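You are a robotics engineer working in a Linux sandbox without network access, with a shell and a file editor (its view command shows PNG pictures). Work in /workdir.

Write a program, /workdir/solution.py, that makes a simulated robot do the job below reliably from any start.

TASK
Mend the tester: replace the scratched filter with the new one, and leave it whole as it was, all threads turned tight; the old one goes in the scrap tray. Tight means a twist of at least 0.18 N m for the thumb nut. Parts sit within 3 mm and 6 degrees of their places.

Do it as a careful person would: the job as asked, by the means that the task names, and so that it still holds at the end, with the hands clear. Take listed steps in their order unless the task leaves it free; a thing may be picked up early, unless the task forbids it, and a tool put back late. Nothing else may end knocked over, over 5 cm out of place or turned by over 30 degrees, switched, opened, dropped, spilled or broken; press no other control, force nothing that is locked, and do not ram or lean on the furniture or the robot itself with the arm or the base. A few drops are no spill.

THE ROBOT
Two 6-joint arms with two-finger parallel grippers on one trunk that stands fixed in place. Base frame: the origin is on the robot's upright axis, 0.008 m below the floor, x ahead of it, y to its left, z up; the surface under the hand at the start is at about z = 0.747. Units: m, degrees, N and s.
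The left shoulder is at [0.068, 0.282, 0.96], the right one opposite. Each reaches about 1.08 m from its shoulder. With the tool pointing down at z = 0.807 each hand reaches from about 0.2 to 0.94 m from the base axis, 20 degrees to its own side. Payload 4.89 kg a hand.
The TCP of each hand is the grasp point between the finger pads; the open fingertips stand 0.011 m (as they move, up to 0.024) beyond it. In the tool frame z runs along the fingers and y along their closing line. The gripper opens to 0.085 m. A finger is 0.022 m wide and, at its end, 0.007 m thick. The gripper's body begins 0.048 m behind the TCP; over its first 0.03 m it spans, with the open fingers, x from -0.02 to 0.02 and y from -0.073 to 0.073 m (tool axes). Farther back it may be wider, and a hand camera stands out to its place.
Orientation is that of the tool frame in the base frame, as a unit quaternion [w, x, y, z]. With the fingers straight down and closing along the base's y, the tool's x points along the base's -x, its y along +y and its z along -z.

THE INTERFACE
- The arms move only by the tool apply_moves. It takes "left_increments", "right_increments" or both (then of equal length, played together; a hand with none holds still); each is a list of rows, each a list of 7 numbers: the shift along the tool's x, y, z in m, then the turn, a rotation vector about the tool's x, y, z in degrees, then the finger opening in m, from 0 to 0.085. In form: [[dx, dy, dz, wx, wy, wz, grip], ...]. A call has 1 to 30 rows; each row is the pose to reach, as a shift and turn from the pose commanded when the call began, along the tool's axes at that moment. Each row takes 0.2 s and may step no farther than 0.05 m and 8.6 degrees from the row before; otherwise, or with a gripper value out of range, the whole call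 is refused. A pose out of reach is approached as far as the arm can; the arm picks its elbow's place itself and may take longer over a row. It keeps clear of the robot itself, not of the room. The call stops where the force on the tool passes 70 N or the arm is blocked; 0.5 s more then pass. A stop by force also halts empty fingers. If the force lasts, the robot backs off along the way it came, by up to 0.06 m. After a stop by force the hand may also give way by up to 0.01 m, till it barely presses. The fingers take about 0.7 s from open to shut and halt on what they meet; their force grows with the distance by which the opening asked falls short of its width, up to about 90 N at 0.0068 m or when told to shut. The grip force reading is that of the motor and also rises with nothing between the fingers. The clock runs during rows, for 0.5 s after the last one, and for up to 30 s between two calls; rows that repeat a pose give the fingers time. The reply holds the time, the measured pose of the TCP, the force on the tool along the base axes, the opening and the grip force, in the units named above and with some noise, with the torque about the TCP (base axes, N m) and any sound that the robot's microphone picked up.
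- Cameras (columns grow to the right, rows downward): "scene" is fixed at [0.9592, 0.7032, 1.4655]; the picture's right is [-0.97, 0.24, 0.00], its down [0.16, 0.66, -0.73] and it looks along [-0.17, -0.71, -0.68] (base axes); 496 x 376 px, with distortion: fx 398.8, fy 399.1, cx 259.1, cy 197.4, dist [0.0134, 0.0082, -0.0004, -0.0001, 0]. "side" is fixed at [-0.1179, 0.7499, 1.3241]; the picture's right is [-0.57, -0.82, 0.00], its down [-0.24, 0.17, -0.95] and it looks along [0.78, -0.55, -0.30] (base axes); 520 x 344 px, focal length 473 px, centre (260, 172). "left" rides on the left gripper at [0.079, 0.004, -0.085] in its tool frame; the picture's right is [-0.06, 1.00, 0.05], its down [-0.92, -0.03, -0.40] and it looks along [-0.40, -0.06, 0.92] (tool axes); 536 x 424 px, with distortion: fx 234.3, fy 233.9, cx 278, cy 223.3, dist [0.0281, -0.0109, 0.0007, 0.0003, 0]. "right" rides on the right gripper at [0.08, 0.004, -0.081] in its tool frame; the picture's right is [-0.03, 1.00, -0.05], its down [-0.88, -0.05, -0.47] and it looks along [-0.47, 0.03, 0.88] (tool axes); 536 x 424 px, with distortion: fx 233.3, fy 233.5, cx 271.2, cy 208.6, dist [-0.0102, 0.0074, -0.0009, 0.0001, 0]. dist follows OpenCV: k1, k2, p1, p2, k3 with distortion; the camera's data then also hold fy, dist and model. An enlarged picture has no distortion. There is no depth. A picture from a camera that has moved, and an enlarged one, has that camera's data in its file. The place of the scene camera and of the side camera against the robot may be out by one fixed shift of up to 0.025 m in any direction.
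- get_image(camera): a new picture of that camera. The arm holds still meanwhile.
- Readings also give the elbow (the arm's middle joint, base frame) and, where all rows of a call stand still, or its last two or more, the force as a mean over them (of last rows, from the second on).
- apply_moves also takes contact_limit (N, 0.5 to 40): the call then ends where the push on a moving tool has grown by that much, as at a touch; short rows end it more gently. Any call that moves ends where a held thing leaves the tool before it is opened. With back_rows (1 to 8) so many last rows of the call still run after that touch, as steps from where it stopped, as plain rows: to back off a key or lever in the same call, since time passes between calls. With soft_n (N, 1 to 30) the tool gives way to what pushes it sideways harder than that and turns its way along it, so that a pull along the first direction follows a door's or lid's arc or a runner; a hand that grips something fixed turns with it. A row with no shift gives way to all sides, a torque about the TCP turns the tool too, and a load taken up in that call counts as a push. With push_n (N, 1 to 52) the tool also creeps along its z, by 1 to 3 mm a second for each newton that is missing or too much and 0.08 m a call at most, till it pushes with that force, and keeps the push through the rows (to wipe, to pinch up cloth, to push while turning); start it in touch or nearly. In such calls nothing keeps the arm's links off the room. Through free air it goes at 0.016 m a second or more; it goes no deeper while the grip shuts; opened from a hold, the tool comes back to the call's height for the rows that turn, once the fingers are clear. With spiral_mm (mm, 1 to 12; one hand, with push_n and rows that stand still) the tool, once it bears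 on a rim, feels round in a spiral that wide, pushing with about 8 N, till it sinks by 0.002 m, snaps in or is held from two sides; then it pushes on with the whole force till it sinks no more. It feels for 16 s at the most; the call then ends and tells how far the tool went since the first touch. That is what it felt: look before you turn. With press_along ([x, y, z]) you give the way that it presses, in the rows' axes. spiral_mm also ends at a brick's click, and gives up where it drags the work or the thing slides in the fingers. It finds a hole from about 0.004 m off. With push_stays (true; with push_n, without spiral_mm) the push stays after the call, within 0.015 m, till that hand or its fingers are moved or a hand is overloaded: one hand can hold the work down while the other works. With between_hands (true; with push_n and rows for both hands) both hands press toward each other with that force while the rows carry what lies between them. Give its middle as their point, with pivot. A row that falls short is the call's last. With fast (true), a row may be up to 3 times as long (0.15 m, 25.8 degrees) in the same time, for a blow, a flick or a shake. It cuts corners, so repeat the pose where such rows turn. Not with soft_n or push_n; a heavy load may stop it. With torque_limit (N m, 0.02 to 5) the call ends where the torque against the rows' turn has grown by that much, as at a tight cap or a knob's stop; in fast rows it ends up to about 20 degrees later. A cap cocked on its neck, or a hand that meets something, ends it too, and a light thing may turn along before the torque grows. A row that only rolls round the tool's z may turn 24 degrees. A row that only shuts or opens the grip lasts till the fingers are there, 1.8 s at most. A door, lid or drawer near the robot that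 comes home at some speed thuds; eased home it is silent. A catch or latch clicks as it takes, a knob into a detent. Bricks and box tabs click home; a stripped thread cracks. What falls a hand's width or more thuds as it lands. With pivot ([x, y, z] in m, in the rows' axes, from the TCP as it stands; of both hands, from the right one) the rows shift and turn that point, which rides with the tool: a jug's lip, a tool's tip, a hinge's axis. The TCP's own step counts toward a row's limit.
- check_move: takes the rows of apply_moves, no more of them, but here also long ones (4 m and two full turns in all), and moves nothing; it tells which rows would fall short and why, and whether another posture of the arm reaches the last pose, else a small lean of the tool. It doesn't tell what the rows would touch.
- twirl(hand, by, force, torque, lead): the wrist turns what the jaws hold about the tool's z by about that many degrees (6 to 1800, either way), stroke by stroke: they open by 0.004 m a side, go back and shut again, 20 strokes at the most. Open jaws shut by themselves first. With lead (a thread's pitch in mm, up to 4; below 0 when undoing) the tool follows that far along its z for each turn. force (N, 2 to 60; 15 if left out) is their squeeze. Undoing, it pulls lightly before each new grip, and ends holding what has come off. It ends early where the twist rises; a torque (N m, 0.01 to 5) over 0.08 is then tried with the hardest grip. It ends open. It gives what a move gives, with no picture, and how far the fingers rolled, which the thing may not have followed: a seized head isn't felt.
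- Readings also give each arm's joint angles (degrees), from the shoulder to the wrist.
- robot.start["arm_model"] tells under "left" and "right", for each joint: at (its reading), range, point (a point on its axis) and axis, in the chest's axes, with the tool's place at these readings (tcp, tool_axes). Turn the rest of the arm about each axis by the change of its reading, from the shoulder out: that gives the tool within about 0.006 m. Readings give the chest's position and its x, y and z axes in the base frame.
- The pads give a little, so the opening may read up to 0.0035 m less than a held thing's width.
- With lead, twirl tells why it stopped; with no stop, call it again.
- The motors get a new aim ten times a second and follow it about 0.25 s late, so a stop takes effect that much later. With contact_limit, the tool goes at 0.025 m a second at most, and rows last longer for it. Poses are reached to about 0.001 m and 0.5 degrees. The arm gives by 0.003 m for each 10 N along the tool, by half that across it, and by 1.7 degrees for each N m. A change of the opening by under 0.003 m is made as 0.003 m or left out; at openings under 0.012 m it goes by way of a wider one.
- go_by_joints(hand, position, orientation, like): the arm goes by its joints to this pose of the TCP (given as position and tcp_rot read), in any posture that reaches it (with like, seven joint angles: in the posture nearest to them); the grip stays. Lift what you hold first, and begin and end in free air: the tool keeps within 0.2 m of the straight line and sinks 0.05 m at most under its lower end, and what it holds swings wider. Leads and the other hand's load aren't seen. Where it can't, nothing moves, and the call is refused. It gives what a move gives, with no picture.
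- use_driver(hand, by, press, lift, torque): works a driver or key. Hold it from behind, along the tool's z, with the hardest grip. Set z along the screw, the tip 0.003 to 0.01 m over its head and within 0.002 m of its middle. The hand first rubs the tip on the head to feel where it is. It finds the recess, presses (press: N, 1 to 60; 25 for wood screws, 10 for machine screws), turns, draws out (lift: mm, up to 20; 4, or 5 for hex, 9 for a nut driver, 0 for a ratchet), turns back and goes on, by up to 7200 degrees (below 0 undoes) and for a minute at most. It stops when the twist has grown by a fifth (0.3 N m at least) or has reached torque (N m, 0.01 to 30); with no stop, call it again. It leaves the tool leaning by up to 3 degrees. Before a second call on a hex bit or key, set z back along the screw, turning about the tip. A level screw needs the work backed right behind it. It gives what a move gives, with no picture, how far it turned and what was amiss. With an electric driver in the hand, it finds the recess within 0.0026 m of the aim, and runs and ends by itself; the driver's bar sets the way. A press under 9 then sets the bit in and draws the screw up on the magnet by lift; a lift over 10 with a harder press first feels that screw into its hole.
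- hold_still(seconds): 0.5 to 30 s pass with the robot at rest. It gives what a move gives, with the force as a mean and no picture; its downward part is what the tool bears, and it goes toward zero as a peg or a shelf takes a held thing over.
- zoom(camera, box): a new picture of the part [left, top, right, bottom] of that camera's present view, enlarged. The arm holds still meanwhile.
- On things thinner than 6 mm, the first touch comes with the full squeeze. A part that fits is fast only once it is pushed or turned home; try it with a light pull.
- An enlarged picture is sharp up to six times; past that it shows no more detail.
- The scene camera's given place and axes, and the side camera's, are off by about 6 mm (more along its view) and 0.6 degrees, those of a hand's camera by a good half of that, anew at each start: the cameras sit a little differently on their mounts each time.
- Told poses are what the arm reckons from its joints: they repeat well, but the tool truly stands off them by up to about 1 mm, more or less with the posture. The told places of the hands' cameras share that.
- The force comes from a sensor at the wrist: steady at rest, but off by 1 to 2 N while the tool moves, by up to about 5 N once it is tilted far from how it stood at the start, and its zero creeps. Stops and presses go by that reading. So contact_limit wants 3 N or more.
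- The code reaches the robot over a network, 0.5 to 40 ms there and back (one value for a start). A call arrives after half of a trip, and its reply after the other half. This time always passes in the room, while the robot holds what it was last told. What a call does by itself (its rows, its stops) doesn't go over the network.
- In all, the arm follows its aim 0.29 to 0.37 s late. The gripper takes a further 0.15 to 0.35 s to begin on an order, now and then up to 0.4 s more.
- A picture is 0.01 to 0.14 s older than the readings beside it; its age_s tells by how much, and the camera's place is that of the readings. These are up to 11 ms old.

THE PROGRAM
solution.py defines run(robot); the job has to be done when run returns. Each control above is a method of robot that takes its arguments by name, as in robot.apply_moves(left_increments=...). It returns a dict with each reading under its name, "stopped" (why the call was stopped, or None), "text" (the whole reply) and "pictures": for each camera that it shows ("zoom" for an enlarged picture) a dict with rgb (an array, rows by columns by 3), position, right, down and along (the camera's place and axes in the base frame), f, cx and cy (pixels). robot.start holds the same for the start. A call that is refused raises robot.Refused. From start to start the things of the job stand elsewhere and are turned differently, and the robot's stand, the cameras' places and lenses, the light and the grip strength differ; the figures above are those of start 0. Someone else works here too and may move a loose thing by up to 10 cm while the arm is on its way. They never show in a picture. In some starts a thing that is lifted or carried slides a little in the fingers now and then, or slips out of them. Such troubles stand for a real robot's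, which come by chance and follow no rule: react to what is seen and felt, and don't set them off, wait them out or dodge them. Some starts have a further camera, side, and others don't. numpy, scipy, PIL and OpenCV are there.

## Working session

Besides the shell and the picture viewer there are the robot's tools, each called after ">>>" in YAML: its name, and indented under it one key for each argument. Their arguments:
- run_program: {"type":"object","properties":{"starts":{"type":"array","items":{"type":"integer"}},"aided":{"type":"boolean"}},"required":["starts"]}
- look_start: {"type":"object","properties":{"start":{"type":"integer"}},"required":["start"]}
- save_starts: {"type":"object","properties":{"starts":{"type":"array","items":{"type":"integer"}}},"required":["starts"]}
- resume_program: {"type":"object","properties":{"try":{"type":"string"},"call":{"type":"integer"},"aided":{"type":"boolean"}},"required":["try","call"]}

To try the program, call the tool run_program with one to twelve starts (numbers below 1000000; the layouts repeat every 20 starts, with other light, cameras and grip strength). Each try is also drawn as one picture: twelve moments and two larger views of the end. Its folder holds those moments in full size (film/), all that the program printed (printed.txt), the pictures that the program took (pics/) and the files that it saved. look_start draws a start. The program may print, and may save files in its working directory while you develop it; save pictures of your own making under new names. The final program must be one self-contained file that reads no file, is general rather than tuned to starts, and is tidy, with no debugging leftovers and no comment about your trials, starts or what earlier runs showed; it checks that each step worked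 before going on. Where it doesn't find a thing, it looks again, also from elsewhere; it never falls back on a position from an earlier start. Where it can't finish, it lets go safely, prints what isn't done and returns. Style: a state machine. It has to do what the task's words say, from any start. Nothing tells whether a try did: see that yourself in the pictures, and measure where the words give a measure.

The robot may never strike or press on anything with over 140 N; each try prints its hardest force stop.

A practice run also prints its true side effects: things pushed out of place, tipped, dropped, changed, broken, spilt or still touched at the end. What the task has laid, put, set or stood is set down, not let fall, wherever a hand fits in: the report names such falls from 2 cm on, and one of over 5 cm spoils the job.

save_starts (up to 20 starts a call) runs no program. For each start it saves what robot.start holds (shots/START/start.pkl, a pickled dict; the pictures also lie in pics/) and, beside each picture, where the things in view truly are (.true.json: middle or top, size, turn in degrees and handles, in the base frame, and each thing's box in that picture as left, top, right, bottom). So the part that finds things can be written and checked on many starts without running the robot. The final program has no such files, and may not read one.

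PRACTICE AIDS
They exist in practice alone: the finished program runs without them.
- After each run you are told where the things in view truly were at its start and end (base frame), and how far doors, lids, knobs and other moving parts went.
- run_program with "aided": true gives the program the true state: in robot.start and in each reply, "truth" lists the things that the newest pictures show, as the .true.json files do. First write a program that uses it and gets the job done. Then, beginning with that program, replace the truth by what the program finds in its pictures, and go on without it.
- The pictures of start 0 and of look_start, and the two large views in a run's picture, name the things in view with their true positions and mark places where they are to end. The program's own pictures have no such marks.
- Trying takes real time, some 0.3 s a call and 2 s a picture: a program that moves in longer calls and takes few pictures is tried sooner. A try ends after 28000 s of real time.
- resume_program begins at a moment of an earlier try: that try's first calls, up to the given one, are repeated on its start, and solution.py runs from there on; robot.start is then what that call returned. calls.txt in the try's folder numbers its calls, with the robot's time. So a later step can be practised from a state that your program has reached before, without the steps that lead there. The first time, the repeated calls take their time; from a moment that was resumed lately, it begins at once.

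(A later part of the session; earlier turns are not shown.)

```bash
cd /workdir && cat src/e_bench.py src/f_plan.py
```

```text
# ---------------------------------------------------------------- the bench

@dataclass(eq=False)
class Part(Body):
    """A part of the tester; its measures are in mm."""
    seat: tuple = ()       # its place on the base
    tips: tuple = ()       # heights over its foot at which the fingertips may take it, the best first
    mounted: bool = True

    @property
    def width(self):
        solid = self.shape.solids[0]
        return 2 * (solid.b or solid.a) * self.mm

    @property
    def asides(self):
        """How far from its middle it may be taken, the best first."""
        return (0,) if self.shape.round else (0, 0.025, -0.025, 0.05, -0.05)

    def holds(self, pitch, aside):
        """Its poses in the tool's frame, for a hand that leans by so many degrees about the closing line.

        A leaning pad takes a round part near its lowest corner. At a steep pitch the fingertips stay
        off the ground both when the part stands and when it lies.
        """
        steep, (across, up, _) = abs(pitch) > 30, np.abs(heading(pitch)) * FINGER_HALF_WIDTH
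        if self.shape.round:
            past = min(max(across - 4.5 * MM, 4.5 * MM), self.width / 2 - 2 * MM - across) if steep else across - 4.5 * MM
            aside = np.sign(pitch) * past
        for tips, roll in product(sorted(self.tips) if steep else self.tips, (0,) if self.shape.round else (0, 180)):
            R = hand_axes(roll) @ turn([0, pitch, 0])
            height = tips * self.mm + up if abs(pitch) < 90 else (self.shape.height - tips) * self.mm - up
            tip = UP * height + aside * hand_axes(roll)[:, 0]
            yield Pose(tip - R[:, 2] * fingertip(self.width), R).inverse()


class Bench:
    """Where everything is, as far as the robot knows."""

    def __init__(self, board):
        def pair(name, shape, z, tips):
            return [Part(name, shape, Pose(), seat=(x, 0, z), tips=tips) for x in (-STUD, STUD)]

        self.board = board
        self.base = Body("tester base", BASE, board.pose)
        self.tray = Body("scrap tray", TRAY, board.pose)
        self.nuts = pair("thumb nut", NUT, NUT_SEAT, (4.0, 1.8))
        self.tubes = pair("spacer tube", TUBE, TUBE_SEAT, (21.0, 36.0))
        self.bridge = Part("eyepiece bridge", BRIDGE, Pose(), seat=(0, 0, BRIDGE_SEAT), tips=(-5.0, 1.5, 3.5))
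        self.stage = Part("stage plate", STAGE, Pose(), seat=(0, 0, STAGE_SEAT), tips=(-5.0, 1.5, 3.5))
        self.old = Part("scratched filter", OLD_FILTER, Pose(), seat=(0, 0, POCKET_FLOOR), tips=(4.6, 7.0))
        self.new = Part("new filter", NEW_FILTER, board.pose, seat=self.old.seat, tips=(6.0, 7.0), mounted=False)
        self.stack = [*self.nuts, self.bridge, *self.tubes, self.stage]     # in the order in which they come off
        self.parts = [*self.stack, self.old, self.new]
        self.lost = [self.new, self.tray]
        self.sure = []     # things just seen from all round, which a single picture cannot put in doubt
        self.set_tester(board.pose, board.scale)

    @property
    def floor(self):
        return self.base.pose.p[2]

    @property
    def stud_top(self):
        return self.floor + STUD_TOP * self.base.mm

    @property
    def table(self):
        return replace(self.board, name="table", shape=TABLE)

    @property
    def away(self):
        """The direction across the board, away from the robot."""
        across = self.board.pose.R[:, 1]
        return across * np.sign(across @ self.board.pose.p)

    def tester(self):
        return [self.base] + [part for part in self.parts if part.mounted]

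    def loose(self):
        return [thing for thing in [self.tray, *self.parts] if thing not in self.tester() + self.lost]

    def things(self, *but):
        return [thing for thing in self.tester() + self.loose() if thing not in but]

    def obstacles(self, *but):
        """All that the hand must keep off: the things, the table, and the leaflet that leans behind the board."""
        foot = self.board.place(-UP * BOARD_THICKNESS) + self.away * (MAT_WIDTH + 8) * self.board.mm
        leaflet = Body("leaflet", LEAFLET, level(foot, bearing(self.away) - 90) @ Pose(R=turn([-30, 0, 0])))
        return [*self.things(*but), self.board, self.table, leaflet]

    def seat(self, part):
        return self.base.pose @ Pose(np.array(part.seat) * self.base.mm)

    def in_tray(self, part):
        return part is not self.tray and np.abs(self.tray.local(part.middle)).max() < 24

    def lose(self, thing):
        if thing in self.parts:
            thing.mounted = False
        if thing not in self.lost:
            self.lost.append(thing)

    # -------------------------------------------- the tester as a whole

    def set_tester(self, pose, scale):
        """Set the tester's pose and the kit's size, with the mounted parts right on their seats."""
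        self.base.pose = pose
        for thing in [self.base, *self.parts]:
            thing.scale = scale
        for part in self.tester()[1:]:
            part.pose = self.seat(part)

    def fit_tester(self, views, capture, size=0.0, camera=0.0):
        """Fit the tester's place to the views and, as far as asked, its level and size and the camera's mount."""
        bodies, origin = self.tester(), self.base.pose.p

        def build(x):
            R, growth = turn(UP * x[3]), 1 + x[4]
            return ([replace(body, pose=Pose(origin + x[:3] + R @ (body.pose.p - origin) * growth, R @ body.pose.R),
                             scale=body.scale * growth) for body in bodies], Pose(x[5:8], turn(x[8:])))

        spread = np.r_[2 * capture, 2 * capture, size * 15 * MM, 3.0, size * 0.03, camera * np.repeat([4 * MM, 0.4], 3)]
        moved, mount = build(fit(build, spread, views, self.things(*bodies), capture))
        for body, fitted in zip(bodies, moved):
            body.pose, body.scale = fitted.pose, fitted.scale
        return mount

    def tester_match(self, views):
        """How well the tester, as it is thought to stand, fits the views."""
        matches = [judge(body, views, self.things(body)) for body in self.tester() if not body.shape.round]
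        return sum(match.edges * match.seen for match in matches) / max(sum(match.seen for match in matches), 0.2)

    def seek_tester(self, views, radius, size=0.0):
        """Look for the tester on the board, within a radius of where it is thought to be."""
        start, scale, found = self.base.pose, self.base.scale, []
        shifts = disc(radius, 7 * MM)
        shifts = shifts[np.abs((start.p + shifts - self.board.pose.p) @ self.away) < 0.14]
        for _, motion in rate(self.tester(), views, shifts, np.arange(-90, 90, 5), 5 * MM):
            self.set_tester(motion @ start, scale)
            self.fit_tester(views, 6 * MM, size)
            found.append((self.tester_match(views), self.base.pose, self.base.scale))
        score, pose, scale = max(found + [(0.22, start, scale)], key=lambda entry: entry[0])
        note("seek_tester", [(round(f[0], 2), f[1].p.round(3)) for f in found])
        self.set_tester(pose, scale)
        return pose is not start

    # -------------------------------------------- single things

    def settle(self, thing, views, capture):
        """The best fit of a thing near where it is thought to be, as far as its seat or the ground lets it move."""
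        others = [other for other in self.things() if other.pose is not thing.pose]
        if thing not in self.tester():
            spin = 0 if thing.shape.round and thing.pose.tilt < 1 else 5.0
            return refine(thing, views, others, [2 * capture, 2 * capture, 0, 0, 0, spin], capture)
        if thing.shape is not NUT:
            return refine(thing, views, others, [0.4 * MM, 0.4 * MM, 0, 0, 0, 0 if thing.shape.round else 0.5])
        starts = [thing.at(self.seat(thing).raised(height * MM)) for height in (0, 3, 6, 9)]
        return max((refine(start, views, others, [0.2 * MM, 0.2 * MM, 3 * MM, 0, 0, 0]) for start in starts),
                   key=lambda match: match.edges)

    def seek(self, thing, views, centre, radius):
        """Look for a lost thing that stands upright on the mat, within a radius."""
        others, matches = self.things(), []
        body = thing.at(level([*centre[:2], self.floor], thing.pose.yaw))
        for _, motion in rate([body], views, disc(radius, 1.3 * thing.shape.slop), thing.shape.yaws, thing.shape.slop, 6):
            match = self.settle(body.at(motion @ body.pose), views, 1.5 * thing.shape.slop)
            on_mat = self.board.distance(match.body.pose.p) < 1 * MM
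            note("seek", thing.name, match.body.pose.p.round(3), round(match.edges, 2), round(match.paint, 2), round(match.seen, 2))
            if match.good and on_mat and min(other.distance(match.body.middle) for other in others) > 6 * MM:
                matches.append(match)
        if matches:
            thing.pose = max(matches, key=lambda match: match.score).body.pose
            self.lost.remove(thing)

    def track(self, view, but):
        """Check the loose things that the view should show; those that have gone are lost."""
        for thing in self.loose():
            if thing is but or thing in self.sure or self.in_tray(thing) or view.pixels_per_metre(thing.middle) < 600:
                continue
            match = self.settle(thing, [view], 2 * MM)
            note("track", thing.name, ((match.body.pose.p - thing.pose.p) * 1e3).round(1), round(match.edges, 2), round(match.paint, 2), round(match.seen, 2))
            fewest = 0.12 if thing.shape is TUBE else 0.3 if match.paint > 0.4 else 0.55
            if match.seen > 0.6 and match.edges < fewest:
                self.lose(thing)
            elif match.seen > 0.5 and match.good and view.pixels_per_metre(thing.middle) > 1100:
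                thing.pose = match.body.pose

    def grounds(self, thing, spots):
        """The spots, each at every level at which the thing could lie there."""
        spots = spots[(spots - self.board.pose.p) @ self.away < (MAT_WIDTH + 10) * self.board.mm]
        bodies, found = [self.table, self.board, *self.things()], []
        for body in bodies:
            for solid in body.shape.solids:
                if body.pose.tilt < 10 and (solid.b or solid.a) > 4:
                    over = solid.beside(body.local(spots)) < thing.shape.solids[0].a
                    found.append(lifted(spots[over, :2], body.place([solid.x, solid.y, solid.z1])[2]))
        found = np.vstack(found)
        return found[np.all([body.distance(found + 4 * MM * UP) > 0 for body in bodies], axis=0)]

    def guesses(self, thing, views, centre, radius):
        """Where and how a lost thing may lie within a radius, fitted to the views; the best first."""
        shape, tile, rated = thing.shape, 0.09, []
        views = [view.without([self.board, *self.things()]) for view in views]
        stances = [(thing.pose.yaw, 0)] + [(0, 180)] * (shape in (NUT, BRIDGE))
        stances += [(yaw, 90) for yaw in {TUBE: range(0, 180, 10), NUT: range(0, 360, 20)}.get(shape, ())]
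        for spot in disc(radius, tile) + [*centre[:2], self.floor]:
            shifts = self.grounds(thing, spot + disc(min(0.72 * tile, radius), 1.3 * shape.slop)) - spot
            for body in (thing.resting(spot, *stance) for stance in stances if len(shifts)):
                rated += [(score, body.at(motion @ body.pose))
                          for score, motion in rate([body], views, shifts, shape.yaws, shape.slop, 2, 48)]
        picked = [thing]
        for _, body in sorted(rated, key=lambda entry: -entry[0]):
            if len(picked) < 20 and sum(norm(body.middle - other.middle) < 0.02 for other in picked) < 5:
                picked.append(body)
        spread = np.repeat([3 * shape.slop, 8.0], 3)
        matches = [refine(body, views, self.things(), spread, 1.5 * shape.slop) for body in picked]
        for match in matches:     # a thing at rest neither floats nor sinks in
            match.edges *= ramp(abs(gaps(match.body, self.obstacles()).min()), 10 * MM, 2.5 * MM)
        return sorted(matches, key=lambda match: -match.score)


def find_board(views):
    """The green work board: first its long sides, then, by its ends and rails, where along them and which way round it lies."""
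    def fitted(body):
        def build(x):
            return [replace(body, pose=level(body.pose.p + x[:3], body.pose.yaw + x[3]), scale=body.scale + x[4])], Pose()

        return judge(build(fit(build, [0.02, 0.02, 6 * MM, 3.0, 0.03], views, [], 0.016))[0][0], views, [])

    mat = Body("work board", MAT, level([0.75, 0.0, 0.752]), 0.96)
    matches = []
    for _, motion in rate([mat], views, disc(0.45, 0.02), np.arange(-180, 0, 4), 0.014, keep=2):
        board = replace(fitted(mat.at(motion @ mat.pose)).body, shape=BOARD)
        slides = np.outer(np.arange(-0.3, 0.3, 0.008), board.pose.R[:, 0])
        matches += [fitted(board.at(slide @ board.pose)) for _, slide in rate([board], views, slides, [0, 180], 0.008, count=400)]
    note("boards", [(m.body.pose.p.round(3), round(m.body.pose.yaw), round(m.edges, 2), round(m.paint, 2)) for m in matches])
    return max(matches, key=lambda match: match.score, default=Match(mat))


# ---------------------------------------------------------------- planning

class Goal(Enum):
    BENCH = "taken off and set aside"
    TRAY = "put in the scrap tray"
    SEAT = "fitted"


@dataclass
class Plan:
    """One transfer: the hand, its hold on the part, its poses to pick it up and to let it go, and where the part goes."""
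    hand: Hand
    hold: Pose
    pick: Pose
    place: Pose
    goal: Goal
    target: Pose


class Planner:
    """Finds hand poses, parking places and paths that keep clear of things."""

    def __init__(self, bench):
        self.bench = bench
        self.failed = []     # hand poses that did not work, and that others are preferred to

    def headroom(self, pose, on_tester):
        """How far a part has to rise from this pose to be free."""
        return self.bench.stud_top + 6 * MM - pose.p[2] if on_tester else 0.03

    def stance(self, hand, part, pose, hold, on_tester):
        """The roomiest hand pose that holds the part at this pose, or None."""
        obstacles, options = self.bench.obstacles(part), []
        for twin in part.at(pose).twins():
            tool = twin @ hold.inverse()
            if hand.reaches(tool) and hand.reaches(tool.raised(self.headroom(pose, on_tester)), spare=0.0):
                failures = sum(norm(tool.p - bad.p) < 0.01 and norm(turn_vector(tool.R.T @ bad.R)) < 25 for bad in self.failed)
                options.append((0.15 * (hand.posture(tool)[0] / 180) ** 2 + 0.5 * failures, tool))
        best, least = None, np.inf
        for cost, tool in options:
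            room = gaps(Body("hand", hand_shape(round((part.width + 2 * GAP) / MM)), tool), obstacles)
            cost += (ramp(room, 0.02, 0.0) ** 2).sum()
            if cost < least and room.min() > 0:
                best, least = tool, cost
        return best

    def rail_places(self):
        board = self.bench.board
        return [board.pose @ level(np.array([np.mean(RAILS) - out, side - 4, RAIL_HEIGHT]) * board.mm, flip)
                for out in (0, 18) for side in (-50, 50) for flip in (0, 180)]

    def is_free(self, part, pose):
        return (gaps(part.at(pose), self.bench.things(part)).min() > 0.012
                and all(norm((pose.p - bad.p)[:2]) > 0.03 for bad in self.failed))

    def parking(self, part):
        """Places for a part, the best first: plates on the rails, else on the mat, else before the board."""
        bench, board = self.bench, self.bench.board
        if not part.shape.round:
            yield from self.rail_places()
        others = [*bench.things(part), replace(board, shape=Shape(BOARD.solids[1:])),
                  *(bench.stage.at(pose) for pose in self.rail_places()[::2])]
        half = np.abs(part.shape.hull[:, :2]).max(0) + 8
        rows = [(y, 0.0) for y in np.linspace(-1, 1, 15) * (MAT_WIDTH - half[1])]
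        rows += [(-bench.away @ board.pose.R[:, 1] * (MAT_WIDTH + half[1] + out), -BOARD_THICKNESS) for out in (25, 60, 95)]
        spots = board.place([(x, y, z) for x in np.linspace(-1, 1, 45) * (MAT_LENGTH - half[0] - 40) for y, z in rows])
        outline = lifted(part.shape.solids[0].outline(20.0)[0], 6) * part.mm @ board.pose.R.T
        room = np.min([other.distance(spots[:, None] + outline).min(1) for other in others], axis=0)
        cost = (np.linalg.norm(spots - bench.base.pose.p, axis=1) + 0.5 * spots[:, 0] + 5 * np.maximum(0.05 - room, 0)
                + 0.2 * (spots[:, 2] < board.pose.p[2] - 5 * MM) + np.where(room > 0.02, 0, np.inf))
        while cost.min() < np.inf:
            spot = spots[np.argmin(cost)]
            cost[np.linalg.norm(spots - spot, axis=1) < 0.03] = np.inf
            yield from (level(spot, board.pose.yaw + flip) for flip in ((0,) if part.shape.round else (0, 180)))

    def targets(self, part, goal, tilt):
        tray = self.bench.tray
        if goal is Goal.SEAT:
            return [self.bench.seat(part)]
        if goal is Goal.TRAY:
            return [tray.pose.raised(TRAY_FLOOR * tray.mm)]
        places = self.parking(part)
        if tilt:
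            places = (part.resting(pose.p, yaw, tilt).pose for pose in places for yaw in (0, 60, -60, 180)[:1 + tilt % 180])
        return (pose for pose in places if self.is_free(part, pose))

    def transfers(self, hands, part, start, mounted, goal, tilt):
        """The ways to take the part from a pose to the goal in one go, leaving it at this tilt; the best first."""
        middle = round(start.tilt + tilt) / 2 * part.shape.round
        pitches = dict.fromkeys(sense * (middle + more) for more in (0, 9, -9, 18, -18, 27, -27) for sense in (1, -1))
        if (mounted and part.shape in (NUT, OLD_FILTER)) or (goal is Goal.SEAT and part.shape is NUT):
            pitches = [0]
        for aside, pitch, hand in product(part.asides, pitches, hands):
            for hold in part.holds(pitch, aside):
                pick = self.stance(hand, part, start, hold, mounted)
                for target in self.targets(part, goal, tilt) if pick else ():
                    place = self.stance(hand, part, target, hold, goal is Goal.SEAT)
                    if place:
                        yield Plan(hand, hold, pick, place, goal, target)

    def first_of(self, hands, part, start, mounted, legs):
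        """The first of the transfers that make these legs, each a goal and a tilt; or None."""
        for plan in islice(self.transfers(hands, part, start, mounted, *legs[0]), 40):
            if len(legs) == 1 or self.first_of(hands, part, plan.target, False, legs[1:]):
                return plan
        return None

    def plan(self, hands, part, goal):
        """The next transfer, or None. A toppled part is righted by quarter turns; a hemmed-in one first goes into the open."""
        tilt = 90 * round(part.pose.tilt / 90) * part.shape.round
        legs = [(Goal.BENCH, less) for less in range(tilt - 90, -1, -90)] or [(goal, 0)]
        return (self.first_of(hands, part, part.pose, part.mounted, legs)
                or self.first_of(hands, part, part.pose, part.mounted, [(Goal.BENCH, tilt), *legs]))

    def onward(self, plan):
        """The rest of the transfer, for the hold and the bench as they are now.

        At worst the part is set aside, if need be with the fingertips meeting the ground just before it does.
        """
        hand, part = plan.hand, plan.hand.load
        for goal, short in ((plan.goal, 0.0), (Goal.BENCH, 0.0), (Goal.BENCH, 7 * MM)):
            kept = [plan.target] if goal is Goal.BENCH and self.is_free(part, plan.target) else []
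            for target in chain(kept, self.targets(part, goal, round(plan.target.tilt))):
                place = self.stance(hand, part, target.raised(short), hand.hold, goal is Goal.SEAT)
                if place:
                    return replace(plan, place=place.raised(-short), goal=goal, target=target)
        raise Trouble(f"there is no place for the {part.name}")

    def route(self, hand, goal):
        """The corners of the lowest clear way to the goal: up, across and down."""
        obstacles, start = self.bench.obstacles(hand.load), hand.pose

        def room(pose):
            return np.min([gaps(body, obstacles) for body in hand.bodies(pose)], axis=0)

        wanted = np.clip(np.minimum(room(start), room(goal)) - 1 * MM, 8 * MM, 18 * MM)
        top = self.bench.floor + 0.3
        for z in [*np.arange(min(start.p[2], goal.p[2]), top, 0.02), top]:
            one, two = (pose if pose.p[2] >= z else hand.within_reach(pose.at_height(z)) for pose in (start, goal))
            if all((room(pose) > wanted).all() for pose in hand.line(one, two, 0.02, 12.0)):
                break
        return [pose for pose in (one, two) if pose is not start and pose is not goal] + [goal]

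    def vantages(self, hand, point):
        """Hand poses from which the camera sees a point from all round, none of them near the wall."""
        bench = self.bench
        above = Pose(point, FINGERS_DOWN).at_height(bench.stud_top)
        for roll, shift in ((100, (0.01, 0, 0.06)), (0, (-0.08, 0.11, 0.1)), (0, (-0.08, -0.11, 0.1)), (-100, (0.01, 0, 0.06))):
            direction = hand.arm_bearing(above)[0] + roll
            spot = level(above.p, direction)(shift)
            spot -= bench.away * max((spot - bench.board.pose.p) @ bench.away - 0.07, 0.0)
            yield hand.within_reach(Pose(spot, hand_axes(direction)), 8 * MM)
```

```bash
cd /workdir && cat src/b_shapes.py src/c_vision.py
```

```text
# ---------------------------------------------------------------- shapes

@dataclass
class Solid:
    """An upright box (half sizes a, b) or, without b, a cylinder of radius a; in mm."""
    paint: str
    z0: float
    z1: float
    a: float
    b: float = None
    x: float = 0.0
    y: float = 0.0
    chamfer: float = 0.0

    def outline(self, spacing, fewest=28):
        """Points round the footprint and their outward normals."""
        if self.b is None:
            angles = np.linspace(0, 2 * np.pi, max(fewest, int(9 * self.a / spacing)), endpoint=False)
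            normals = np.c_[np.cos(angles), np.sin(angles)]
            return normals * self.a + [self.x, self.y], normals
        points, normals = [], []
        for normal, length in (((1, 0), self.b), ((-1, 0), self.b), ((0, 1), self.a), ((0, -1), self.a)):
            count = max(2, int(2 * length / spacing))
            along = (2 * np.arange(count) + 1) / count - 1
            points.append((normal + np.outer(along, normal[::-1])) * [self.a, self.b])
            normals.append(np.tile(normal, (count, 1)))
        return np.vstack(points) + [self.x, self.y], np.vstack(normals).astype(float)

    @cached_property
    def hull(self):
        """Points all over the outside, to measure clearances with."""
        ring, _ = self.outline(max(9.0, self.a / 10) if self.b else 18.0, 16)
        if self.b:
            ring = np.vstack([ring, [(self.x + i * self.a, self.y + k * self.b) for i in (-1, 1) for k in (-1, 1)]])
        return np.vstack([lifted(ring, z) for z in np.linspace(self.z0, self.z1, 2 + int((self.z1 - self.z0) / 20))])

    @cached_property
    def cores(self):
        """Plain solids that block the sight as this one does."""
        cut = self.chamfer
        return [replace(self, z0=self.z0 + cut, z1=self.z1 - cut), replace(self, a=self.a - 1.6 * cut)] if cut else [self]

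    def beside(self, points):
        """Signed distance from the footprint."""
        x, y = points[..., 0] - self.x, points[..., 1] - self.y
        if self.b is None:
            return np.hypot(x, y) - self.a
        return corner_distance(np.abs(x) - self.a, np.abs(y) - self.b)

    def distance(self, points):
        return corner_distance(self.beside(points), np.maximum(self.z0 - points[..., 2], points[..., 2] - self.z1))

    def crossing(self, eye, rays, skin):
        """Where the rays enter and leave the solid, as shares of their length."""
        enter, leave = np.zeros(len(rays)), np.ones(len(rays))
        slabs = [(2, self.z0, self.z1)]
        if self.b is None:
            offset = eye[:2] - [self.x, self.y]
            square = np.maximum((rays[:, :2] ** 2).sum(1), 1e-9)
            middle = -(rays[:, :2] @ offset) / square
            half = np.sqrt(np.maximum(middle ** 2 - (offset @ offset - (self.a - skin) ** 2) / square, 0))
            enter, leave = np.maximum(enter, middle - half), np.minimum(leave, middle + half)
        else:
            slabs += [(0, self.x - self.a, self.x + self.a), (1, self.y - self.b, self.y + self.b)]
        for axis, low, high in slabs:
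            along = np.where(np.abs(rays[:, axis]) < 1e-9, 1e-9, rays[:, axis])
            one, two = (low + skin - eye[axis]) / along, (high - skin - eye[axis]) / along
            enter, leave = np.maximum(enter, np.minimum(one, two)), np.minimum(leave, np.maximum(one, two))
        return enter, leave


def corner_distance(one, two):
    return np.hypot(np.maximum(one, 0), np.maximum(two, 0)) + np.minimum(np.maximum(one, two), 0)


def lifted(points, z):
    return np.c_[points, np.full(len(points), float(z))]


class Shape:
    """Solids less holes, with points along its edges and on its faces."""

    def __init__(self, solids, holes=(), spacing=2.0, rough=0.15):
        self.solids, self.holes = list(solids), list(holes)
        self.spacing, self.rough = spacing, rough     # between its edge points; by which its true edges may be off
        self.round = all(solid.b is None for solid in self.solids)
        self.height = max(solid.z1 for solid in self.solids)
        self.reversible = all(solid.z0 + solid.z1 == self.height for solid in self.solids)
        self.slop = (2.5 if self.round else 5) * MM                 # how coarsely it may be looked for,
        self.yaws = [0] if self.round else np.arange(-90, 90, 5)    # and in which turns

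    def distance(self, points):
        return np.min([solid.distance(points) for solid in self.solids], axis=0)

    def contains(self, points):
        inside = self.distance(points) < 0
        for hole in self.holes:
            inside &= hole.distance(points) > 0
        return inside

    @cached_property
    def rims(self):
        """The level edges: points, tangents, and the way from each to the foot of its wall."""
        points, tangents, walls = [], [], []
        for solid in self.solids + self.holes:
            outline, normals = solid.outline(self.spacing)
            for z, inward in ((solid.z0, UP), (solid.z1, -UP)):
                ring, out = lifted(outline, z), lifted(normals, 0)
                filled = sum(self.contains(ring + 0.2 * (i * out + k * UP)).astype(int) for i in (-1, 1) for k in (-1, 1))
                edge = filled % 2 == 1
                points.append(ring[edge] + inward * solid.chamfer)
                tangents.append(np.cross(UP, out)[edge])
                walls.append(np.tile(UP * (solid.z0 - z), (edge.sum(), 1)))
        return np.vstack(points), np.vstack(tangents), np.vstack(walls)

    def edges(self, eye):
        """Points and tangents: the rims, the upright edges, and the cylinders' outlines as the eye sees them."""
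        rims, tangents, _ = self.rims
        points = [rims]
        for solid in self.solids:
            offset = eye[:2] - [solid.x, solid.y]
            if solid.b is not None:
                feet = [(i * solid.a, k * solid.b) for i in (-1, 1) for k in (-1, 1)]
            elif norm(offset) > 1.5 * solid.a:
                spread = np.degrees(np.arccos(solid.a / norm(offset)))
                feet = [heading(bearing(offset) + side * spread)[:2] * solid.a for side in (-1, 1)]
            else:
                continue
            heights = np.arange(solid.z0 + 1.5, solid.z1 - 1.4, self.spacing)
            points += [np.outer(heights, UP) + [solid.x + x, solid.y + y, 0] for x, y in feet]
        points = np.vstack(points)
        return points, np.vstack([tangents, np.tile(UP, (len(points) - len(rims), 1))])

    @cached_property
    def faces(self):
        """Points on the faces, away from their edges, and the paint of each."""
        points, paints = [], []
        for solid in self.solids:
            outline, _ = solid.outline(3 * self.spacing, 4)
            middle = np.array([solid.x, solid.y])
            rings = [lifted(middle + (outline - middle) * share, z) for share in (0.3, 0.6, 0.9) for z in (solid.z0, solid.z1)]
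            rings += [lifted(outline, z) for z in np.arange(solid.z0 + 3, solid.z1 - 2, 10)]
            found = np.vstack(rings)
            for hole in self.holes:
                found = found[(hole.beside(found) > 1.0) | (found[:, 2] < hole.z0) | (found[:, 2] > hole.z1)]
            points.append(found)
            paints += [solid.paint] * len(found)
        return np.vstack(points), np.array(paints)

    @cached_property
    def hull(self):
        return np.vstack([solid.hull for solid in self.solids])

    def hides(self, eye, points, skin):
        rays = points - eye
        hidden = np.zeros(len(points), bool)
        for core in (core for solid in self.solids for core in solid.cores):
            enter, leave = core.crossing(eye, rays, skin)
            hit = leave > enter
            for hole in self.holes if hit.any() else ():
                hit &= np.maximum(*(hole.distance(eye + rays * t[:, None]) for t in (enter, leave))) > max(skin, 0)
            hidden |= hit
        return hidden


@dataclass(eq=False)
class Body:
    """A thing in the room: a shape, placed and scaled."""
    name: str
    shape: Shape
    pose: Pose
    scale: float = 1.0
    skin: float = 0.12     # how deep, in mm, a ray may graze it and still pass

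    @property
    def mm(self):
        return self.scale * MM

    @property
    def middle(self):
        return self.place(UP * self.shape.height / 2)

    @property
    def hull(self):
        return self.place(self.shape.hull)

    @property
    def top(self):
        return self.hull[:, 2].max()

    @property
    def bottom(self):
        return self.hull[:, 2].min()

    def place(self, points):
        return self.pose(np.asarray(points, float) * self.mm)

    def local(self, points):
        return (points - self.pose.p) @ self.pose.R / self.mm

    def distance(self, points):
        return self.shape.distance(self.local(points)) * self.mm

    def at(self, pose):
        return replace(self, pose=pose)

    def turned(self, R):
        """Turned about its middle."""
        return self.at(Pose(self.middle + R @ (self.pose.p - self.middle), R @ self.pose.R))

    def resting(self, spot, yaw=0.0, tilt=0.0):
        """Tipped over by so many degrees, with its middle above a spot on the ground."""
        body = self.at(level(spot)).turned(turn(UP * yaw) @ turn([0, tilt, 0]))
        return body.at(body.pose.raised(spot[2] - body.bottom))

    def offset(self, other):
        """How far it is shifted, and how far turned, against the other."""
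        return norm(self.middle - other.middle), norm(turn_vector(self.pose.R.T @ other.pose.R))

    def reversed(self):
        return self.turned(turn(self.pose.R[:, 1] * 180))

    def twins(self):
        """The poses that cannot be told from its own, leaving out those that stand it on its head."""
        ends = [self, self.reversed()] if self.shape.reversible and self.pose.tilt > 60 else [self]
        return [end.pose @ level((0, 0, 0), yaw) for end in ends for yaw in (range(0, 360, 15) if self.shape.round else (0,))]

    def plain_pose(self):
        """Of the poses that look alike, the upright one with its y axis level; a tilt too small to measure is dropped."""
        body = self.reversed() if self.shape.reversible and self.pose.tilt > 90 else self
        axis, tilt = body.pose.R[:, 2], body.pose.tilt
        if abs(wrap(tilt, 90)) < (3.5 if self.shape.round else 1.0):
            tilt -= wrap(tilt, 90)
        R = turn(UP * bearing(axis)) @ turn([0, tilt, 0])
        return body.turned(R @ body.pose.R.T if self.shape.round else turn(swing(axis, R[:, 2]))).pose


def gaps(mover, obstacles):
    """The distances from a body to each solid of the obstacles."""
    hull, found = mover.hull, []
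    for obstacle in obstacles:
        points = obstacle.local(hull)
        for solid in obstacle.shape.solids:
            gap = solid.distance(points).min() * obstacle.mm
            if gap < 0.03 and solid.a < 100:
                gap = min(gap, mover.distance(obstacle.place(solid.hull)).min())
            found.append(gap)
    return np.array(found)


# The kit's proportions, in mm for studs 120 mm apart; its true size is measured at each start.
STUD, STUD_TOP, EYEPIECE_RIM = 60.0, 128.0, 22.7
BLOCK_TOP, POCKET_FLOOR, STAGE_SEAT, TUBE_SEAT, BRIDGE_SEAT, NUT_SEAT = 36.0, 32.3, 44.6, 52.7, 108.0, 116.0
BOARD_THICKNESS, RAIL_HEIGHT, TRAY_FLOOR = 11.0, 10.0, 4.0
MAT_LENGTH, MAT_WIDTH, RAILS = 356.5, 126.5, (-187.0, -277.0)


def at_studs(solid):
    return [replace(solid, x=x) for x in (-STUD, STUD)]


BASE = Shape([Solid("white", 0, BLOCK_TOP, 80, 45), *at_studs(Solid("metal", BLOCK_TOP, STAGE_SEAT, 9)),
              *at_studs(Solid("metal", STAGE_SEAT, STUD_TOP, 4, chamfer=1))],
             [Solid("", POCKET_FLOOR, BLOCK_TOP, 26.5)], spacing=2.5)
NEW_FILTER, OLD_FILTER = (Shape([Solid("black", 0, 12, 26, chamfer=1), Solid(glass, 4, 8, 20.9)],
                                [Solid("", 8.1, 12, 21.1), Solid("", 0, 3.9, 21.1)]) for glass in ("black", "brass"))
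STAGE = Shape([Solid("blue", 0, 8, 75, 28)], [Solid("", 0, 8, 21.2), *at_studs(Solid("", 0, 8, 5))], spacing=2.5)
TUBE = Shape([Solid("metal", 0, 55, 9)], [Solid("", 0, 55, 5)], spacing=1.5)
BRIDGE = Shape([Solid("black", 0, 8, 75, 28), Solid("metal", 8, 20, 25)],
               [Solid("", 0, 20, 20.4), *at_studs(Solid("", 0, 8, 5))], spacing=2.5)
NUT = Shape([Solid("brass", 4.8, 15, 13.5), Solid("brass", 0, 4.8, 8)], [Solid("", 0, 15, 4.2)], spacing=1.5)
TRAY = Shape([Solid("red", 0, TRAY_FLOOR, 48, 48),
              *(Solid("red", TRAY_FLOOR, 21, 1.5, 48, x=side) for side in (-46.5, 46.5)),
              *(Solid("red", TRAY_FLOOR, 21, 45, 1.5, y=side) for side in (-46.5, 46.5))], spacing=4.0, rough=1.3)
MAT = Shape([Solid("green", -BOARD_THICKNESS, 0, MAT_LENGTH, MAT_WIDTH)], spacing=8.0, rough=1.0)
BOARD = Shape([*MAT.solids,
               *(Solid("white", 0, RAIL_HEIGHT, 5, 95, x=x, y=-4) for x in RAILS),
               *(Solid("white", 0, 15, 3.7, x=x, y=-81) for x in (-40, 40))], spacing=8.0, rough=1.0)
TABLE = Shape([Solid("", -30, -BOARD_THICKNESS, 900, 900)])
LEAFLET = Shape([Solid("", 0, 320, MAT_LENGTH, 20, y=20)])


@lru_cache(maxsize=None)
def hand_shape(opening, camera=True):
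    """The gripper with its camera and wrist in the tool's frame, for an opening in mm."""
    tip, half = fingertip(opening * MM) / MM, opening / 2

    def pair(z0, z1, a, inner, outer):
        return [Solid("", z0, z1, a, (outer - inner) / 2, y=side * (outer + inner) / 2) for side in (-1, 1)]

    return Shape([*pair(tip - 38, tip, 11, half, half + 7.5),
                  *pair(tip - 38, tip - 5, 8, half + 7.5, half + 15),
                  *pair(tip - 60, tip - 36, 19.5, half - 6, half + 32),
                  Solid("", -95, -58, 19.5, max(63.0, half + 31)),
                  *pair(-58, tip - 60, 19.5, max(half - 22, 4), max(56.0, half + 32)),
                  Solid("", -290, -86, 42),
                  Solid("", -165, -100, 14, 24, x=-52),
                  *[Solid("", -130, -86, 34, 24, x=74)] * camera])


# ---------------------------------------------------------------- seeing

def ramp(values, low, high):
    return np.clip((values - low) / (high - low), 0, 1)


class View:
    """A picture without distortion, its camera, its edges and its paints."""

    BINS = 12

    def __init__(self, picture, mount=None, near=()):
        self.picture = picture
        self.near = list(near)     # the hand, where it was for this picture
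        self.told = Pose(picture["position"], Rotation.from_matrix(
            np.column_stack([picture[axis] for axis in ("right", "down", "along")])).as_matrix())
        self.camera = self.told @ (mount or Pose())
        self.f = float(picture["f"])
        self.centre = np.array([picture["cx"], picture["cy"]]) - 0.5
        rgb = np.ascontiguousarray(picture["rgb"]).astype(np.float32)
        if "dist" in picture:
            ideal = np.array([[self.f, 0, self.centre[0]], [0, self.f, self.centre[1]], [0, 0, 1]])
            real = ideal.copy()
            real[1, 1] = picture["fy"]
            maps = cv2.initUndistortRectifyMap(real, np.array(picture["dist"], float), None, ideal,
                                               rgb.shape[1::-1], cv2.CV_32FC1)
            rgb = cv2.remap(rgb, *maps, cv2.INTER_LINEAR, borderMode=cv2.BORDER_REPLICATE)
        self.rgb = rgb
        self.size = np.array(rgb.shape[1::-1])
        smooth = cv2.GaussianBlur(np.log(rgb + 25), (0, 0), 0.9)
        self.slopes = [cv2.Sobel(smooth, cv2.CV_32F, *order, scale=1 / 8) for order in ((1, 0), (0, 1))]
        self.widened = {}
        self.faint = max(2.6 * float(np.median(np.linalg.norm(self.slopes[0], axis=2))), 0.012)

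    def project(self, points, camera=None):
        camera = camera or self.camera
        seen = (points - camera.p) @ camera.R
        return self.f * seen[..., :2] / np.maximum(seen[..., 2:], 0.01) + self.centre

    def frames(self, pixels, margin=3):
        return np.all((pixels > margin) & (pixels < self.size - 1 - margin), axis=-1)

    def pixels_per_metre(self, point):
        return self.f / max((point - self.camera.p) @ self.camera.R[:, 2], 0.03)

    def shows(self, points, body, others):
        """Which points of the body are in the picture and not hidden."""
        shown = self.frames(self.project(points))
        for other, skin in [(body, 0.12), *((other, other.skin) for other in others)]:
            if other is not None and shown.any():
                shown[shown] = ~other.shape.hides(other.local(self.camera.p), other.local(points[shown]), skin)
        return shown

    def edges_of(self, body, others):
        """The body's edges that this view can show: points and tangents in the body's frame."""
        rims, _, walls = body.shape.rims
        points, tangents = body.shape.edges(body.local(self.camera.p))
        shown = self.shows(body.place(points), body, others)
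        feet = body.place(rims + walls)
        wall = np.linalg.norm(self.project(feet) - self.project(body.place(rims)), axis=1)
        shown[:len(rims)] &= ~((wall > 0.01) & (wall < 4) & self.shows(feet, body, []))
        return points[shown], tangents[shown]

    def without(self, bodies):
        """This view, less the edges that the bodies account for."""
        rest = View(self.picture, self.told.inverse() @ self.camera, self.near)
        kept = np.ones(self.rgb.shape[:2], np.uint8)
        for body in bodies:
            points, tangents = self.edges_of(body, [other for other in bodies if other is not body])
            ends = [self.project(body.place(points + side * body.shape.spacing * tangents)) for side in (-0.5, 0.5)]
            thickness = 2 + (1 + body.shape.rough) * MM * self.pixels_per_metre(body.middle)
            cv2.polylines(kept, list(np.rint(np.stack(ends, 1)).astype(np.int32)), False, 0, int(round(thickness)))
        rest.slopes = [slope * kept[..., None] for slope in rest.slopes]
        return rest

    def normals(self, points, tangents):
        along = unit(self.project(points + tangents * 0.1 * MM) - self.project(points))
        return along[..., ::-1] * [-1, 1]

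    def crossings(self, pixels, normals, reach):
        """Edges met along each normal: their offsets, and their weights (zero where there is none)."""
        steps = np.arange(-reach - 1, reach + 2)
        at = (pixels[:, None] + normals[:, None] * steps[:, None]).astype(np.float32)
        du, dv = (cv2.remap(slope, at[..., 0], at[..., 1], cv2.INTER_LINEAR) for slope in self.slopes)
        nu, nv = normals[:, 0, None, None], normals[:, 1, None, None]
        across, along = np.linalg.norm(du * nu + dv * nv, axis=2), np.linalg.norm(du * nv - dv * nu, axis=2)
        before, here, after = across[:, :-2], across[:, 1:-1], across[:, 2:]
        peak = (here > before) & (here >= after) & (here > self.faint) & (here > 1.7 * along[:, 1:-1])
        offsets = steps[1:-1] + np.clip(0.5 * (before - after) / np.minimum(before - 2 * here + after, -1e-9), -0.5, 0.5)
        return offsets, peak * here / (here + 3 * self.faint)

    @cached_property
    def edge_maps(self):
        """Edge strength from 0 to 1, for each direction of the normal."""
        du, dv = self.slopes
        uu, uv, vv = (du * du).sum(2), (du * dv).sum(2), (dv * dv).sum(2)
        strength = np.maximum(np.sqrt(np.hypot(uu - vv, 2 * uv)) - self.faint, 0)
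        strength *= (strength / np.maximum(cv2.dilate(strength, np.ones((3, 3))), 1e-6)) ** 6
        angle = 0.5 * np.arctan2(2 * uv, uu - vv)
        return [(strength / (strength + 2 * self.faint) * np.cos(angle - np.pi * k / self.BINS) ** 16).astype(np.float32)
                for k in range(self.BINS)]

    def near_edges(self, slop):
        """The edge maps, widened so that they forgive a miss of so many pixels."""
        slop = int(np.clip(round(slop), 1, 20))
        if slop not in self.widened:
            brush = cv2.getStructuringElement(cv2.MORPH_ELLIPSE, (2 * slop + 1,) * 2)
            self.widened[slop] = np.array([cv2.GaussianBlur(cv2.dilate(edges, brush), (0, 0), slop / 2)
                                           for edges in self.edge_maps], np.float16)
        return self.widened[slop]

    @cached_property
    def paints(self):
        """For each paint, how much each pixel looks like it, from 0 to 1."""
        red, green, blue = np.moveaxis(np.log(cv2.GaussianBlur(self.rgb, (0, 0), 1.2) + 8), 2, 0)
        warm, cool = red - green, blue - green
        light = (red + green + blue) / 3
        light = light - np.percentile(light, 75)
        grey = ramp(np.abs(warm), 0.32, 0.2) * ramp(np.abs(cool + 0.05), 0.5, 0.3)
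        glint = 0.8 * ramp(np.exp(np.minimum(red, green)), 230, 250)
        return {"green": ramp(warm, 0.02, -0.12) * ramp(cool, -0.02, -0.12),
                "blue": ramp(blue - red, 0.2, 0.4) * ramp(cool, 0.0, 0.12),
                "red": ramp(warm, 0.42, 0.65),
                "brass": np.maximum(ramp(cool, -0.2, -0.5) * ramp(warm, -0.2, -0.05) * ramp(warm, 0.75, 0.55), glint),
                "black": ramp(light, -0.1, -0.6) * ramp(np.abs(warm), 0.5, 0.3),
                "white": grey * ramp(light, -0.8, -0.2),
                "metal": 0.6 + 0.4 * grey}

    def lookup(self, image, pixels, *layer):
        u, v = np.moveaxis(np.clip(np.rint(pixels), 0, self.size - 1).astype(int), -1, 0)
        return image[(*layer, v, u)] * self.frames(pixels, 0)


@dataclass
class Match:
    """How well a body fits the pictures."""
    body: Body
    edges: float = 0.0     # share of its visible edges that the pictures show
    paint: float = 0.0     # share of its visible faces that have the right colour
    seen: float = 0.0      # share of its edges that nothing else hides

    @property
    def score(self):
        return self.edges * (0.5 + 0.5 * self.paint) * min(1.0, 0.4 + self.seen)

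    @property
    def good(self):
        return self.edges > 0.42 and self.paint > max(0.3, 1 - self.edges) and self.seen > 0.2


def judge(body, views, others):
    hits, colours, free = [], [], 0
    for view in views:
        blocking = others + view.near
        points, tangents = view.edges_of(body, blocking)
        rims = body.shape.rims[0]
        free = max(free, len(points) / max((~body.shape.hides(body.local(view.camera.p), rims, 0.12)).sum(), 1))
        if len(points):
            world = body.place(points)
            offsets, weights = view.crossings(view.project(world), view.normals(world, tangents @ body.pose.R.T), 3)
            within = 0.8 + body.shape.rough * MM * view.pixels_per_metre(body.middle)
            hits.append(((weights > 0) & (np.abs(offsets) < within)).any(1))
        faces, paints = body.shape.faces
        shown = view.shows(body.place(faces), body, blocking)
        colours += [view.lookup(view.paints[paint], view.project(body.place(faces[shown & (paints == paint)])))
                    for paint in set(paints[shown])]
    if not hits or not colours:
        return Match(body)
    return Match(body, float(np.concatenate(hits).mean()), float(np.concatenate(colours).mean()), min(float(free), 1.0))


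def fit(build, spread, views, others, capture=1.5 * MM):
    """Fit a model to the edges in the pictures.

    build(x) gives the bodies and a correction of the cameras for the parameters x, which are
    expected within spread of zero. Returns the best x.
    """
    axes = np.diag(spread)[np.flatnonzero(spread)]
    x = np.zeros(len(axes))
    for width in (capture, capture / 2, capture / 4, 0.0, 0.0):
        bodies, mount = build(x @ axes)
        nudged = [build(x @ axes + 1e-3 * axis) for axis in axes]
        rows = []
        for view in views:
            for i, body in enumerate(bodies):
                points, tangents = view.edges_of(body, bodies[:i] + bodies[i + 1:] + others + view.near)
                if not len(points):
                    continue
                pixels = view.project(body.place(points), view.camera @ mount)
                normals = view.normals(body.place(points), tangents @ body.pose.R.T)
                sigma = max(max(width, body.shape.rough * MM) * view.pixels_per_metre(body.middle), 0.9)
                slope = [((view.project(b[i].place(points), view.camera @ m) - pixels) * normals).sum(1) for b, m in nudged]
                rows.append((np.array(slope).T * 1e3, *view.crossings(pixels, normals, int(3 * sigma) + 2), sigma))
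        step = np.zeros(len(x))
        for _ in range(6):
            normal, pull = np.eye(len(x)), -x
            for slope, offsets, weights, sigma in rows:
                odds = weights * np.exp(-0.5 * ((offsets - (slope @ step)[:, None]) / sigma) ** 2)
                total = odds.sum(1)
                aim = (odds * offsets).sum(1) / np.maximum(total, 1e-12)
                weight = total / (total + 0.3) / (2 * sigma) ** 2
                normal = normal + slope.T @ (slope * weight[:, None])
                pull = pull + slope.T @ (aim * weight)
            step = np.linalg.solve(normal, pull)
        x = x + step
    return x @ axes


def nudge(body, x):
    """The body shifted by x[:3] and turned about its middle by x[3:6]."""
    return body.at(body.pose.moved(x[:3])).turned(turn(x[3:6]))


def refine(body, views, others, spread, capture=1.5 * MM):
    x = fit(lambda x: ([nudge(body, x)], Pose()), spread, views, others, capture)
    return judge(nudge(body, x), views, others)


def samples(bodies, eye, count):
    """Some of what the eye sees of the bodies: points on edges, their tangents, points on faces, their paints."""
    def seen(points):
        return ~np.any([body.shape.hides(body.local(eye), body.local(points), body.skin) for body in bodies], axis=0)

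    def thinned(most, points, values):
        points, values = np.concatenate(points), np.concatenate(values)
        picks = np.flatnonzero(seen(points))
        picks = picks[np.linspace(0, len(picks) - 1, min(most, len(picks))).astype(int)]
        return points[picks], values[picks]

    edges, faces = [], []
    for body in bodies:
        points, tangents = body.shape.edges(body.local(eye))
        edges.append((body.place(points), tangents @ body.pose.R.T))
        faces.append((body.place(body.shape.faces[0]), body.shape.faces[1]))
    return *thinned(count, *zip(*edges)), *thinned(count // 4, *zip(*faces))


def rate(bodies, views, shifts, yaws, slop, keep=4, count=100):
    """The likeliest placements of the bodies, shifted and turned as one: their scores and motions.

    Turned bodies are judged by what is seen of them from straight above.
    """
    origin = bodies[0].pose.p
    turns = np.array([turn(UP * yaw) for yaw in yaws])
    shift_of, turn_of = (grid.ravel() for grid in np.meshgrid(np.arange(len(shifts)), np.arange(len(yaws))))

    def placed(points, chosen):
        return ((points - origin) @ turns.transpose(0, 2, 1))[turn_of[chosen]] + (origin + shifts[shift_of[chosen]])[:, None]

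    sampled = [(view, *samples(bodies, view.camera.p if len(yaws) == 1 else origin + 5 * UP, count)) for view in views]
    colour = np.zeros(len(shift_of))
    for chunk in np.array_split(np.arange(len(colour)), 1 + len(colour) // 20000):
        for view, _, _, faces, paints in sampled:
            for paint in set(paints):
                pixels = view.project(placed(faces[paints == paint], chunk))
                colour[chunk] += view.lookup(view.paints[paint], pixels).sum(1) / len(paints)
    chosen = np.argsort(-colour)[:30000]
    score = 0.5 * colour[chosen]
    for view, edges, tangents, _, _ in sampled:
        maps = view.near_edges(slop * view.pixels_per_metre(origin + shifts.mean(0)))
        for chunk in np.array_split(np.arange(len(chosen)), 1 + len(chosen) // 4000):
            pixels = view.project(placed(edges, chosen[chunk]))
            along = view.project(placed(edges + tangents * MM, chosen[chunk])) - pixels
            layer = np.rint(np.arctan2(along[..., 0], -along[..., 1]) / np.pi * View.BINS).astype(int) % View.BINS
            score[chunk] += view.lookup(maps, pixels, layer).mean(1)
    found = []
    while len(found) < keep and score.max() > 0:
        best = chosen[np.argmax(score)]
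        R = turns[turn_of[best]]
        found.append((score.max(), Pose(origin + shifts[shift_of[best]] - R @ origin, R)))
        close = np.linalg.norm(shifts[shift_of[chosen]] - shifts[shift_of[best]], axis=1) < 5 * slop
        score[close & (np.abs(wrap(np.array(yaws)[turn_of[chosen]] - yaws[turn_of[best]])) < 15)] = 0
    return found


def disc(radius, step):
    """A grid of level shifts within a radius."""
    ticks = np.arange(-int(radius / step), int(radius / step) + 1) * step
    return np.array([(x, y, 0) for x in ticks for y in ticks if np.hypot(x, y) <= radius])
```

```bash
cd /workdir && cat dev/twists.py && python dev/twists.py 023 | cut -c1-260 && cat dev/exp7.py && cat dev/basemove.py
```

```text
import glob,re,sys,os
for run in sys.argv[1:]:
  for d in sorted(glob.glob(f'/workdir/runs/{run}_start*')):
    st=None; T=[]
    for l in open(d+'/log.txt'):
        if l.startswith('STATE'):
            if st=='TIGHTEN': print(os.path.basename(d).replace('_start',':'),g,' '.join(T))
            st=l.split()[1]; T=[]
        elif st=='TIGHTEN':
            m=re.search(r'Tz (\S+) w \S+ (\S+)',l)
            if m: T.append(str(round(float(m[1])*100))); g='g%d'%float(m[2])
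023:100 g54 0 0 -1 -2 8 7 9 8 10 11 11 15 16 19 22 20 25 22 26 15 21 16 24 20 23 25 10 18 31 29 25 30 15
023:100 g54 0 -1 3 -1 9 10 13 13 18 19 21 24 26 28 30 4
023:101 g44 0 0 -2 0 23 26 26 28 20
023:101 g43 1 0 4 0 20 26 27 29 14
023:102 g54 0 -1 -2 -1 10 13 8 11 15 19 9 23 21 26 30 18 33 22
023:102 g53 -1 -2 5 -7 -3 12 17 16 4 21 24 18 25 27 11
023:103 g25 1 1 -2 1 11 8 14 15 15 22 21 22 24 23 29 28 30 12
023:103 g26 1 0 3 3 17 19 23 22 26 27 26 12
023:104 g35 1 2 -1 0 11 13 14 16 17 20 22 23 23 26 28 29 32 27
023:104 g35 2 2 3 1 14 14 17 17 17 19 22 21 17 17 26 26 27 30 31 33 24
023:105 g68 -1 0 2 2 7 6 6 11 11 13 15 13 15 17 17 22 24 27 30 29 22
023:105 g72 0 0 -2 -3 7 7 10 12 14 14 15 20 23 25 23 23 32 30 35 31
023:106 g65 0 0 10 -3 14 13 16 19 21 20 19 27 30 31 19
023:106 g66 -1 -1 11 -2 8 15 19 21 22 27 28 31 8
023:107 g48 0 0 0 1 16 18 20 22 24 27 28 28 16
023:107 g48 0 0 2 10 13 15 16 19 21 23 22 27 28 30 17
023:108 g80 2 2 7 -1 9 14 16 16 17 18 21 23 24 25 30 33 35 22
023:108 g80 1 3 6 15 20 20 24 28 26 25 32 35 40 24
023:109 g55 -1 -1 -2 -3 9 12 13 16 16 12 18 21 22 18 26 31 30 15
023:109 g55 -1 0 -6 -4 11 16 17 15 22 22 24 28 30 30 16
# how much twist a nut bears: go on turning it past tight
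def _unscrew(self):
    hand=self.hand; self.screw()
    hand.unclasp(self.part); hand.roll(hand.sweep(-1)); zero=hand.torque; hand.clasp(self.part,HARD); hand.push(6*MM); T=[]
    for i in range(45):
        hand.roll(1.5); T.append(round(hand.torque-zero,2))
        if 'crack' in hand.link.readings['text']: print('CRACK',i); break
    print(T); hand.push(-5*MM); hand.unclasp(self.part); hand.load=None; self.rise(self.bench.stud_top+0.03); hand.look()
    return State.END
Job.unscrew=_unscrew
exec(open('/workdir/dev/env.py').read())
for name in sys.argv[1:]:
    L=load(name); last=None; out=[]
    for c,kw,o in L:
        for t in o.get('truth') or []:
            if t['name']=='tester base':
                x=np.r_[np.array(t['centre'])*1e3,t['yaw'],t['tilt']]
                if last is None: last=x
                if np.abs(x-last).max()>2.5: out.append(f"#{o['n']}:{(x-last).round().astype(int).tolist()}"); last=x
    print(name,*out)
```

```bash
cd /workdir && cat dev/sum.sh; cat dev/build.py; ls dev; ls runs | tail -15; ls runs/023_start105
```

```text
#!/bin/bash
# summary of a run: troubles, searches, twists, pecks
for d in /workdir/runs/$1_start*; do
 echo "== $(basename $d) $(tail -1 $d/log.txt) twist $(grep '^twist' $d/log.txt | awk '{printf "%s ",$2}')"
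 awk '/^STATE/{ if(st=="INSERT" && n>1) print "  pecks",n,cur; st=$2; cur=$0; n=0 } /^down/{n++} /^TROUBLE/{print "  ",substr(cur,7,45),"->",$0} /^STATE (SEARCH|GIVE_UP)/{print "  ",$0} /Traceback/{print}' $d/log.txt
done
"""build.py [final] | [exp=FILE] [resume=RUN:CALL[:STATE]]"""
import sys,glob,re,pickle,base64,zlib
src=''.join(open(f).read() for f in sorted(glob.glob('/workdir/src/[a-z]_*.py')))
A=dict(a.split('=') if '=' in a else (a,1) for a in sys.argv[1:])
if 'final' in A: src=re.sub(r'(?m)^ *note\(.*\n','',src)
else:
    if 'exp' in A: src+='\n'+open(A['exp']).read()
    if 'resume' in A:
        run,n,*st=A['resume'].split(':'); S=[]
        with open(f'/workdir/runs/{run}/snap.pkl','rb') as f:
            while True:
                try: S.append(pickle.load(f))
                except EOFError: break
        s=[s for s in S if s[0]==int(n)][0]
        first=sorted(glob.glob('/workdir/runs/*_'+run.split('_')[1]+'/rec.pkl'))
        start=[o for o in (pickle.load(open(f,'rb'))[2] for f in first) if 'arm_model' in o and o['clock']==0][-1]
        start['pictures']={k:v for k,v in start['pictures'].items() if k in('left','right')}
        src+='\nRESUME=%r\n'%base64.b64encode(zlib.compress(pickle.dumps((s[0],st[0] if st else s[1],s[2],start)))); print('resume',s[:2])
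    src+=open('/workdir/dev/hook.py').read()
open('/workdir/solution.py','w').write(src); compile(src,'solution.py','exec'); print(len(src.splitlines()),'lines')
a.png
b.png
basemove.py
boards.pkl
build.py
cases.pkl
dims.py
ed.py
env.py
exp1.py
exp2.py
exp3.py
exp4.py
exp5.py
exp6.py
exp7.py
exp_slip.py
holds.pkl
hook.py
lib0.py
m_left0.png
m_left1.png
m_right0.png
m_right1.png
m_scene0.png
m_scene1.png
mkcases.py
mont.py
reach.py
rz.py
screws.py
show.py
src_ctx3
src_ctx4
src_ctx5
stats.py
sum.sh
summ.py
t1.py
t2.py
t3.py
t4.py
t5.py
t6.py
t_board.py
t_drop.py
t_hold.py
t_plan.py
t_search.py
twists.py
021_start22
021_start23
021_start26
022_start26
022_start3
023_start100
023_start101
023_start102
023_start103
023_start104
023_start105
023_start106
023_start107
023_start108
023_start109
calls.txt
film
film.png
log.txt
pics
printed.txt
rec.pkl
snap.pkl
solution.py
```

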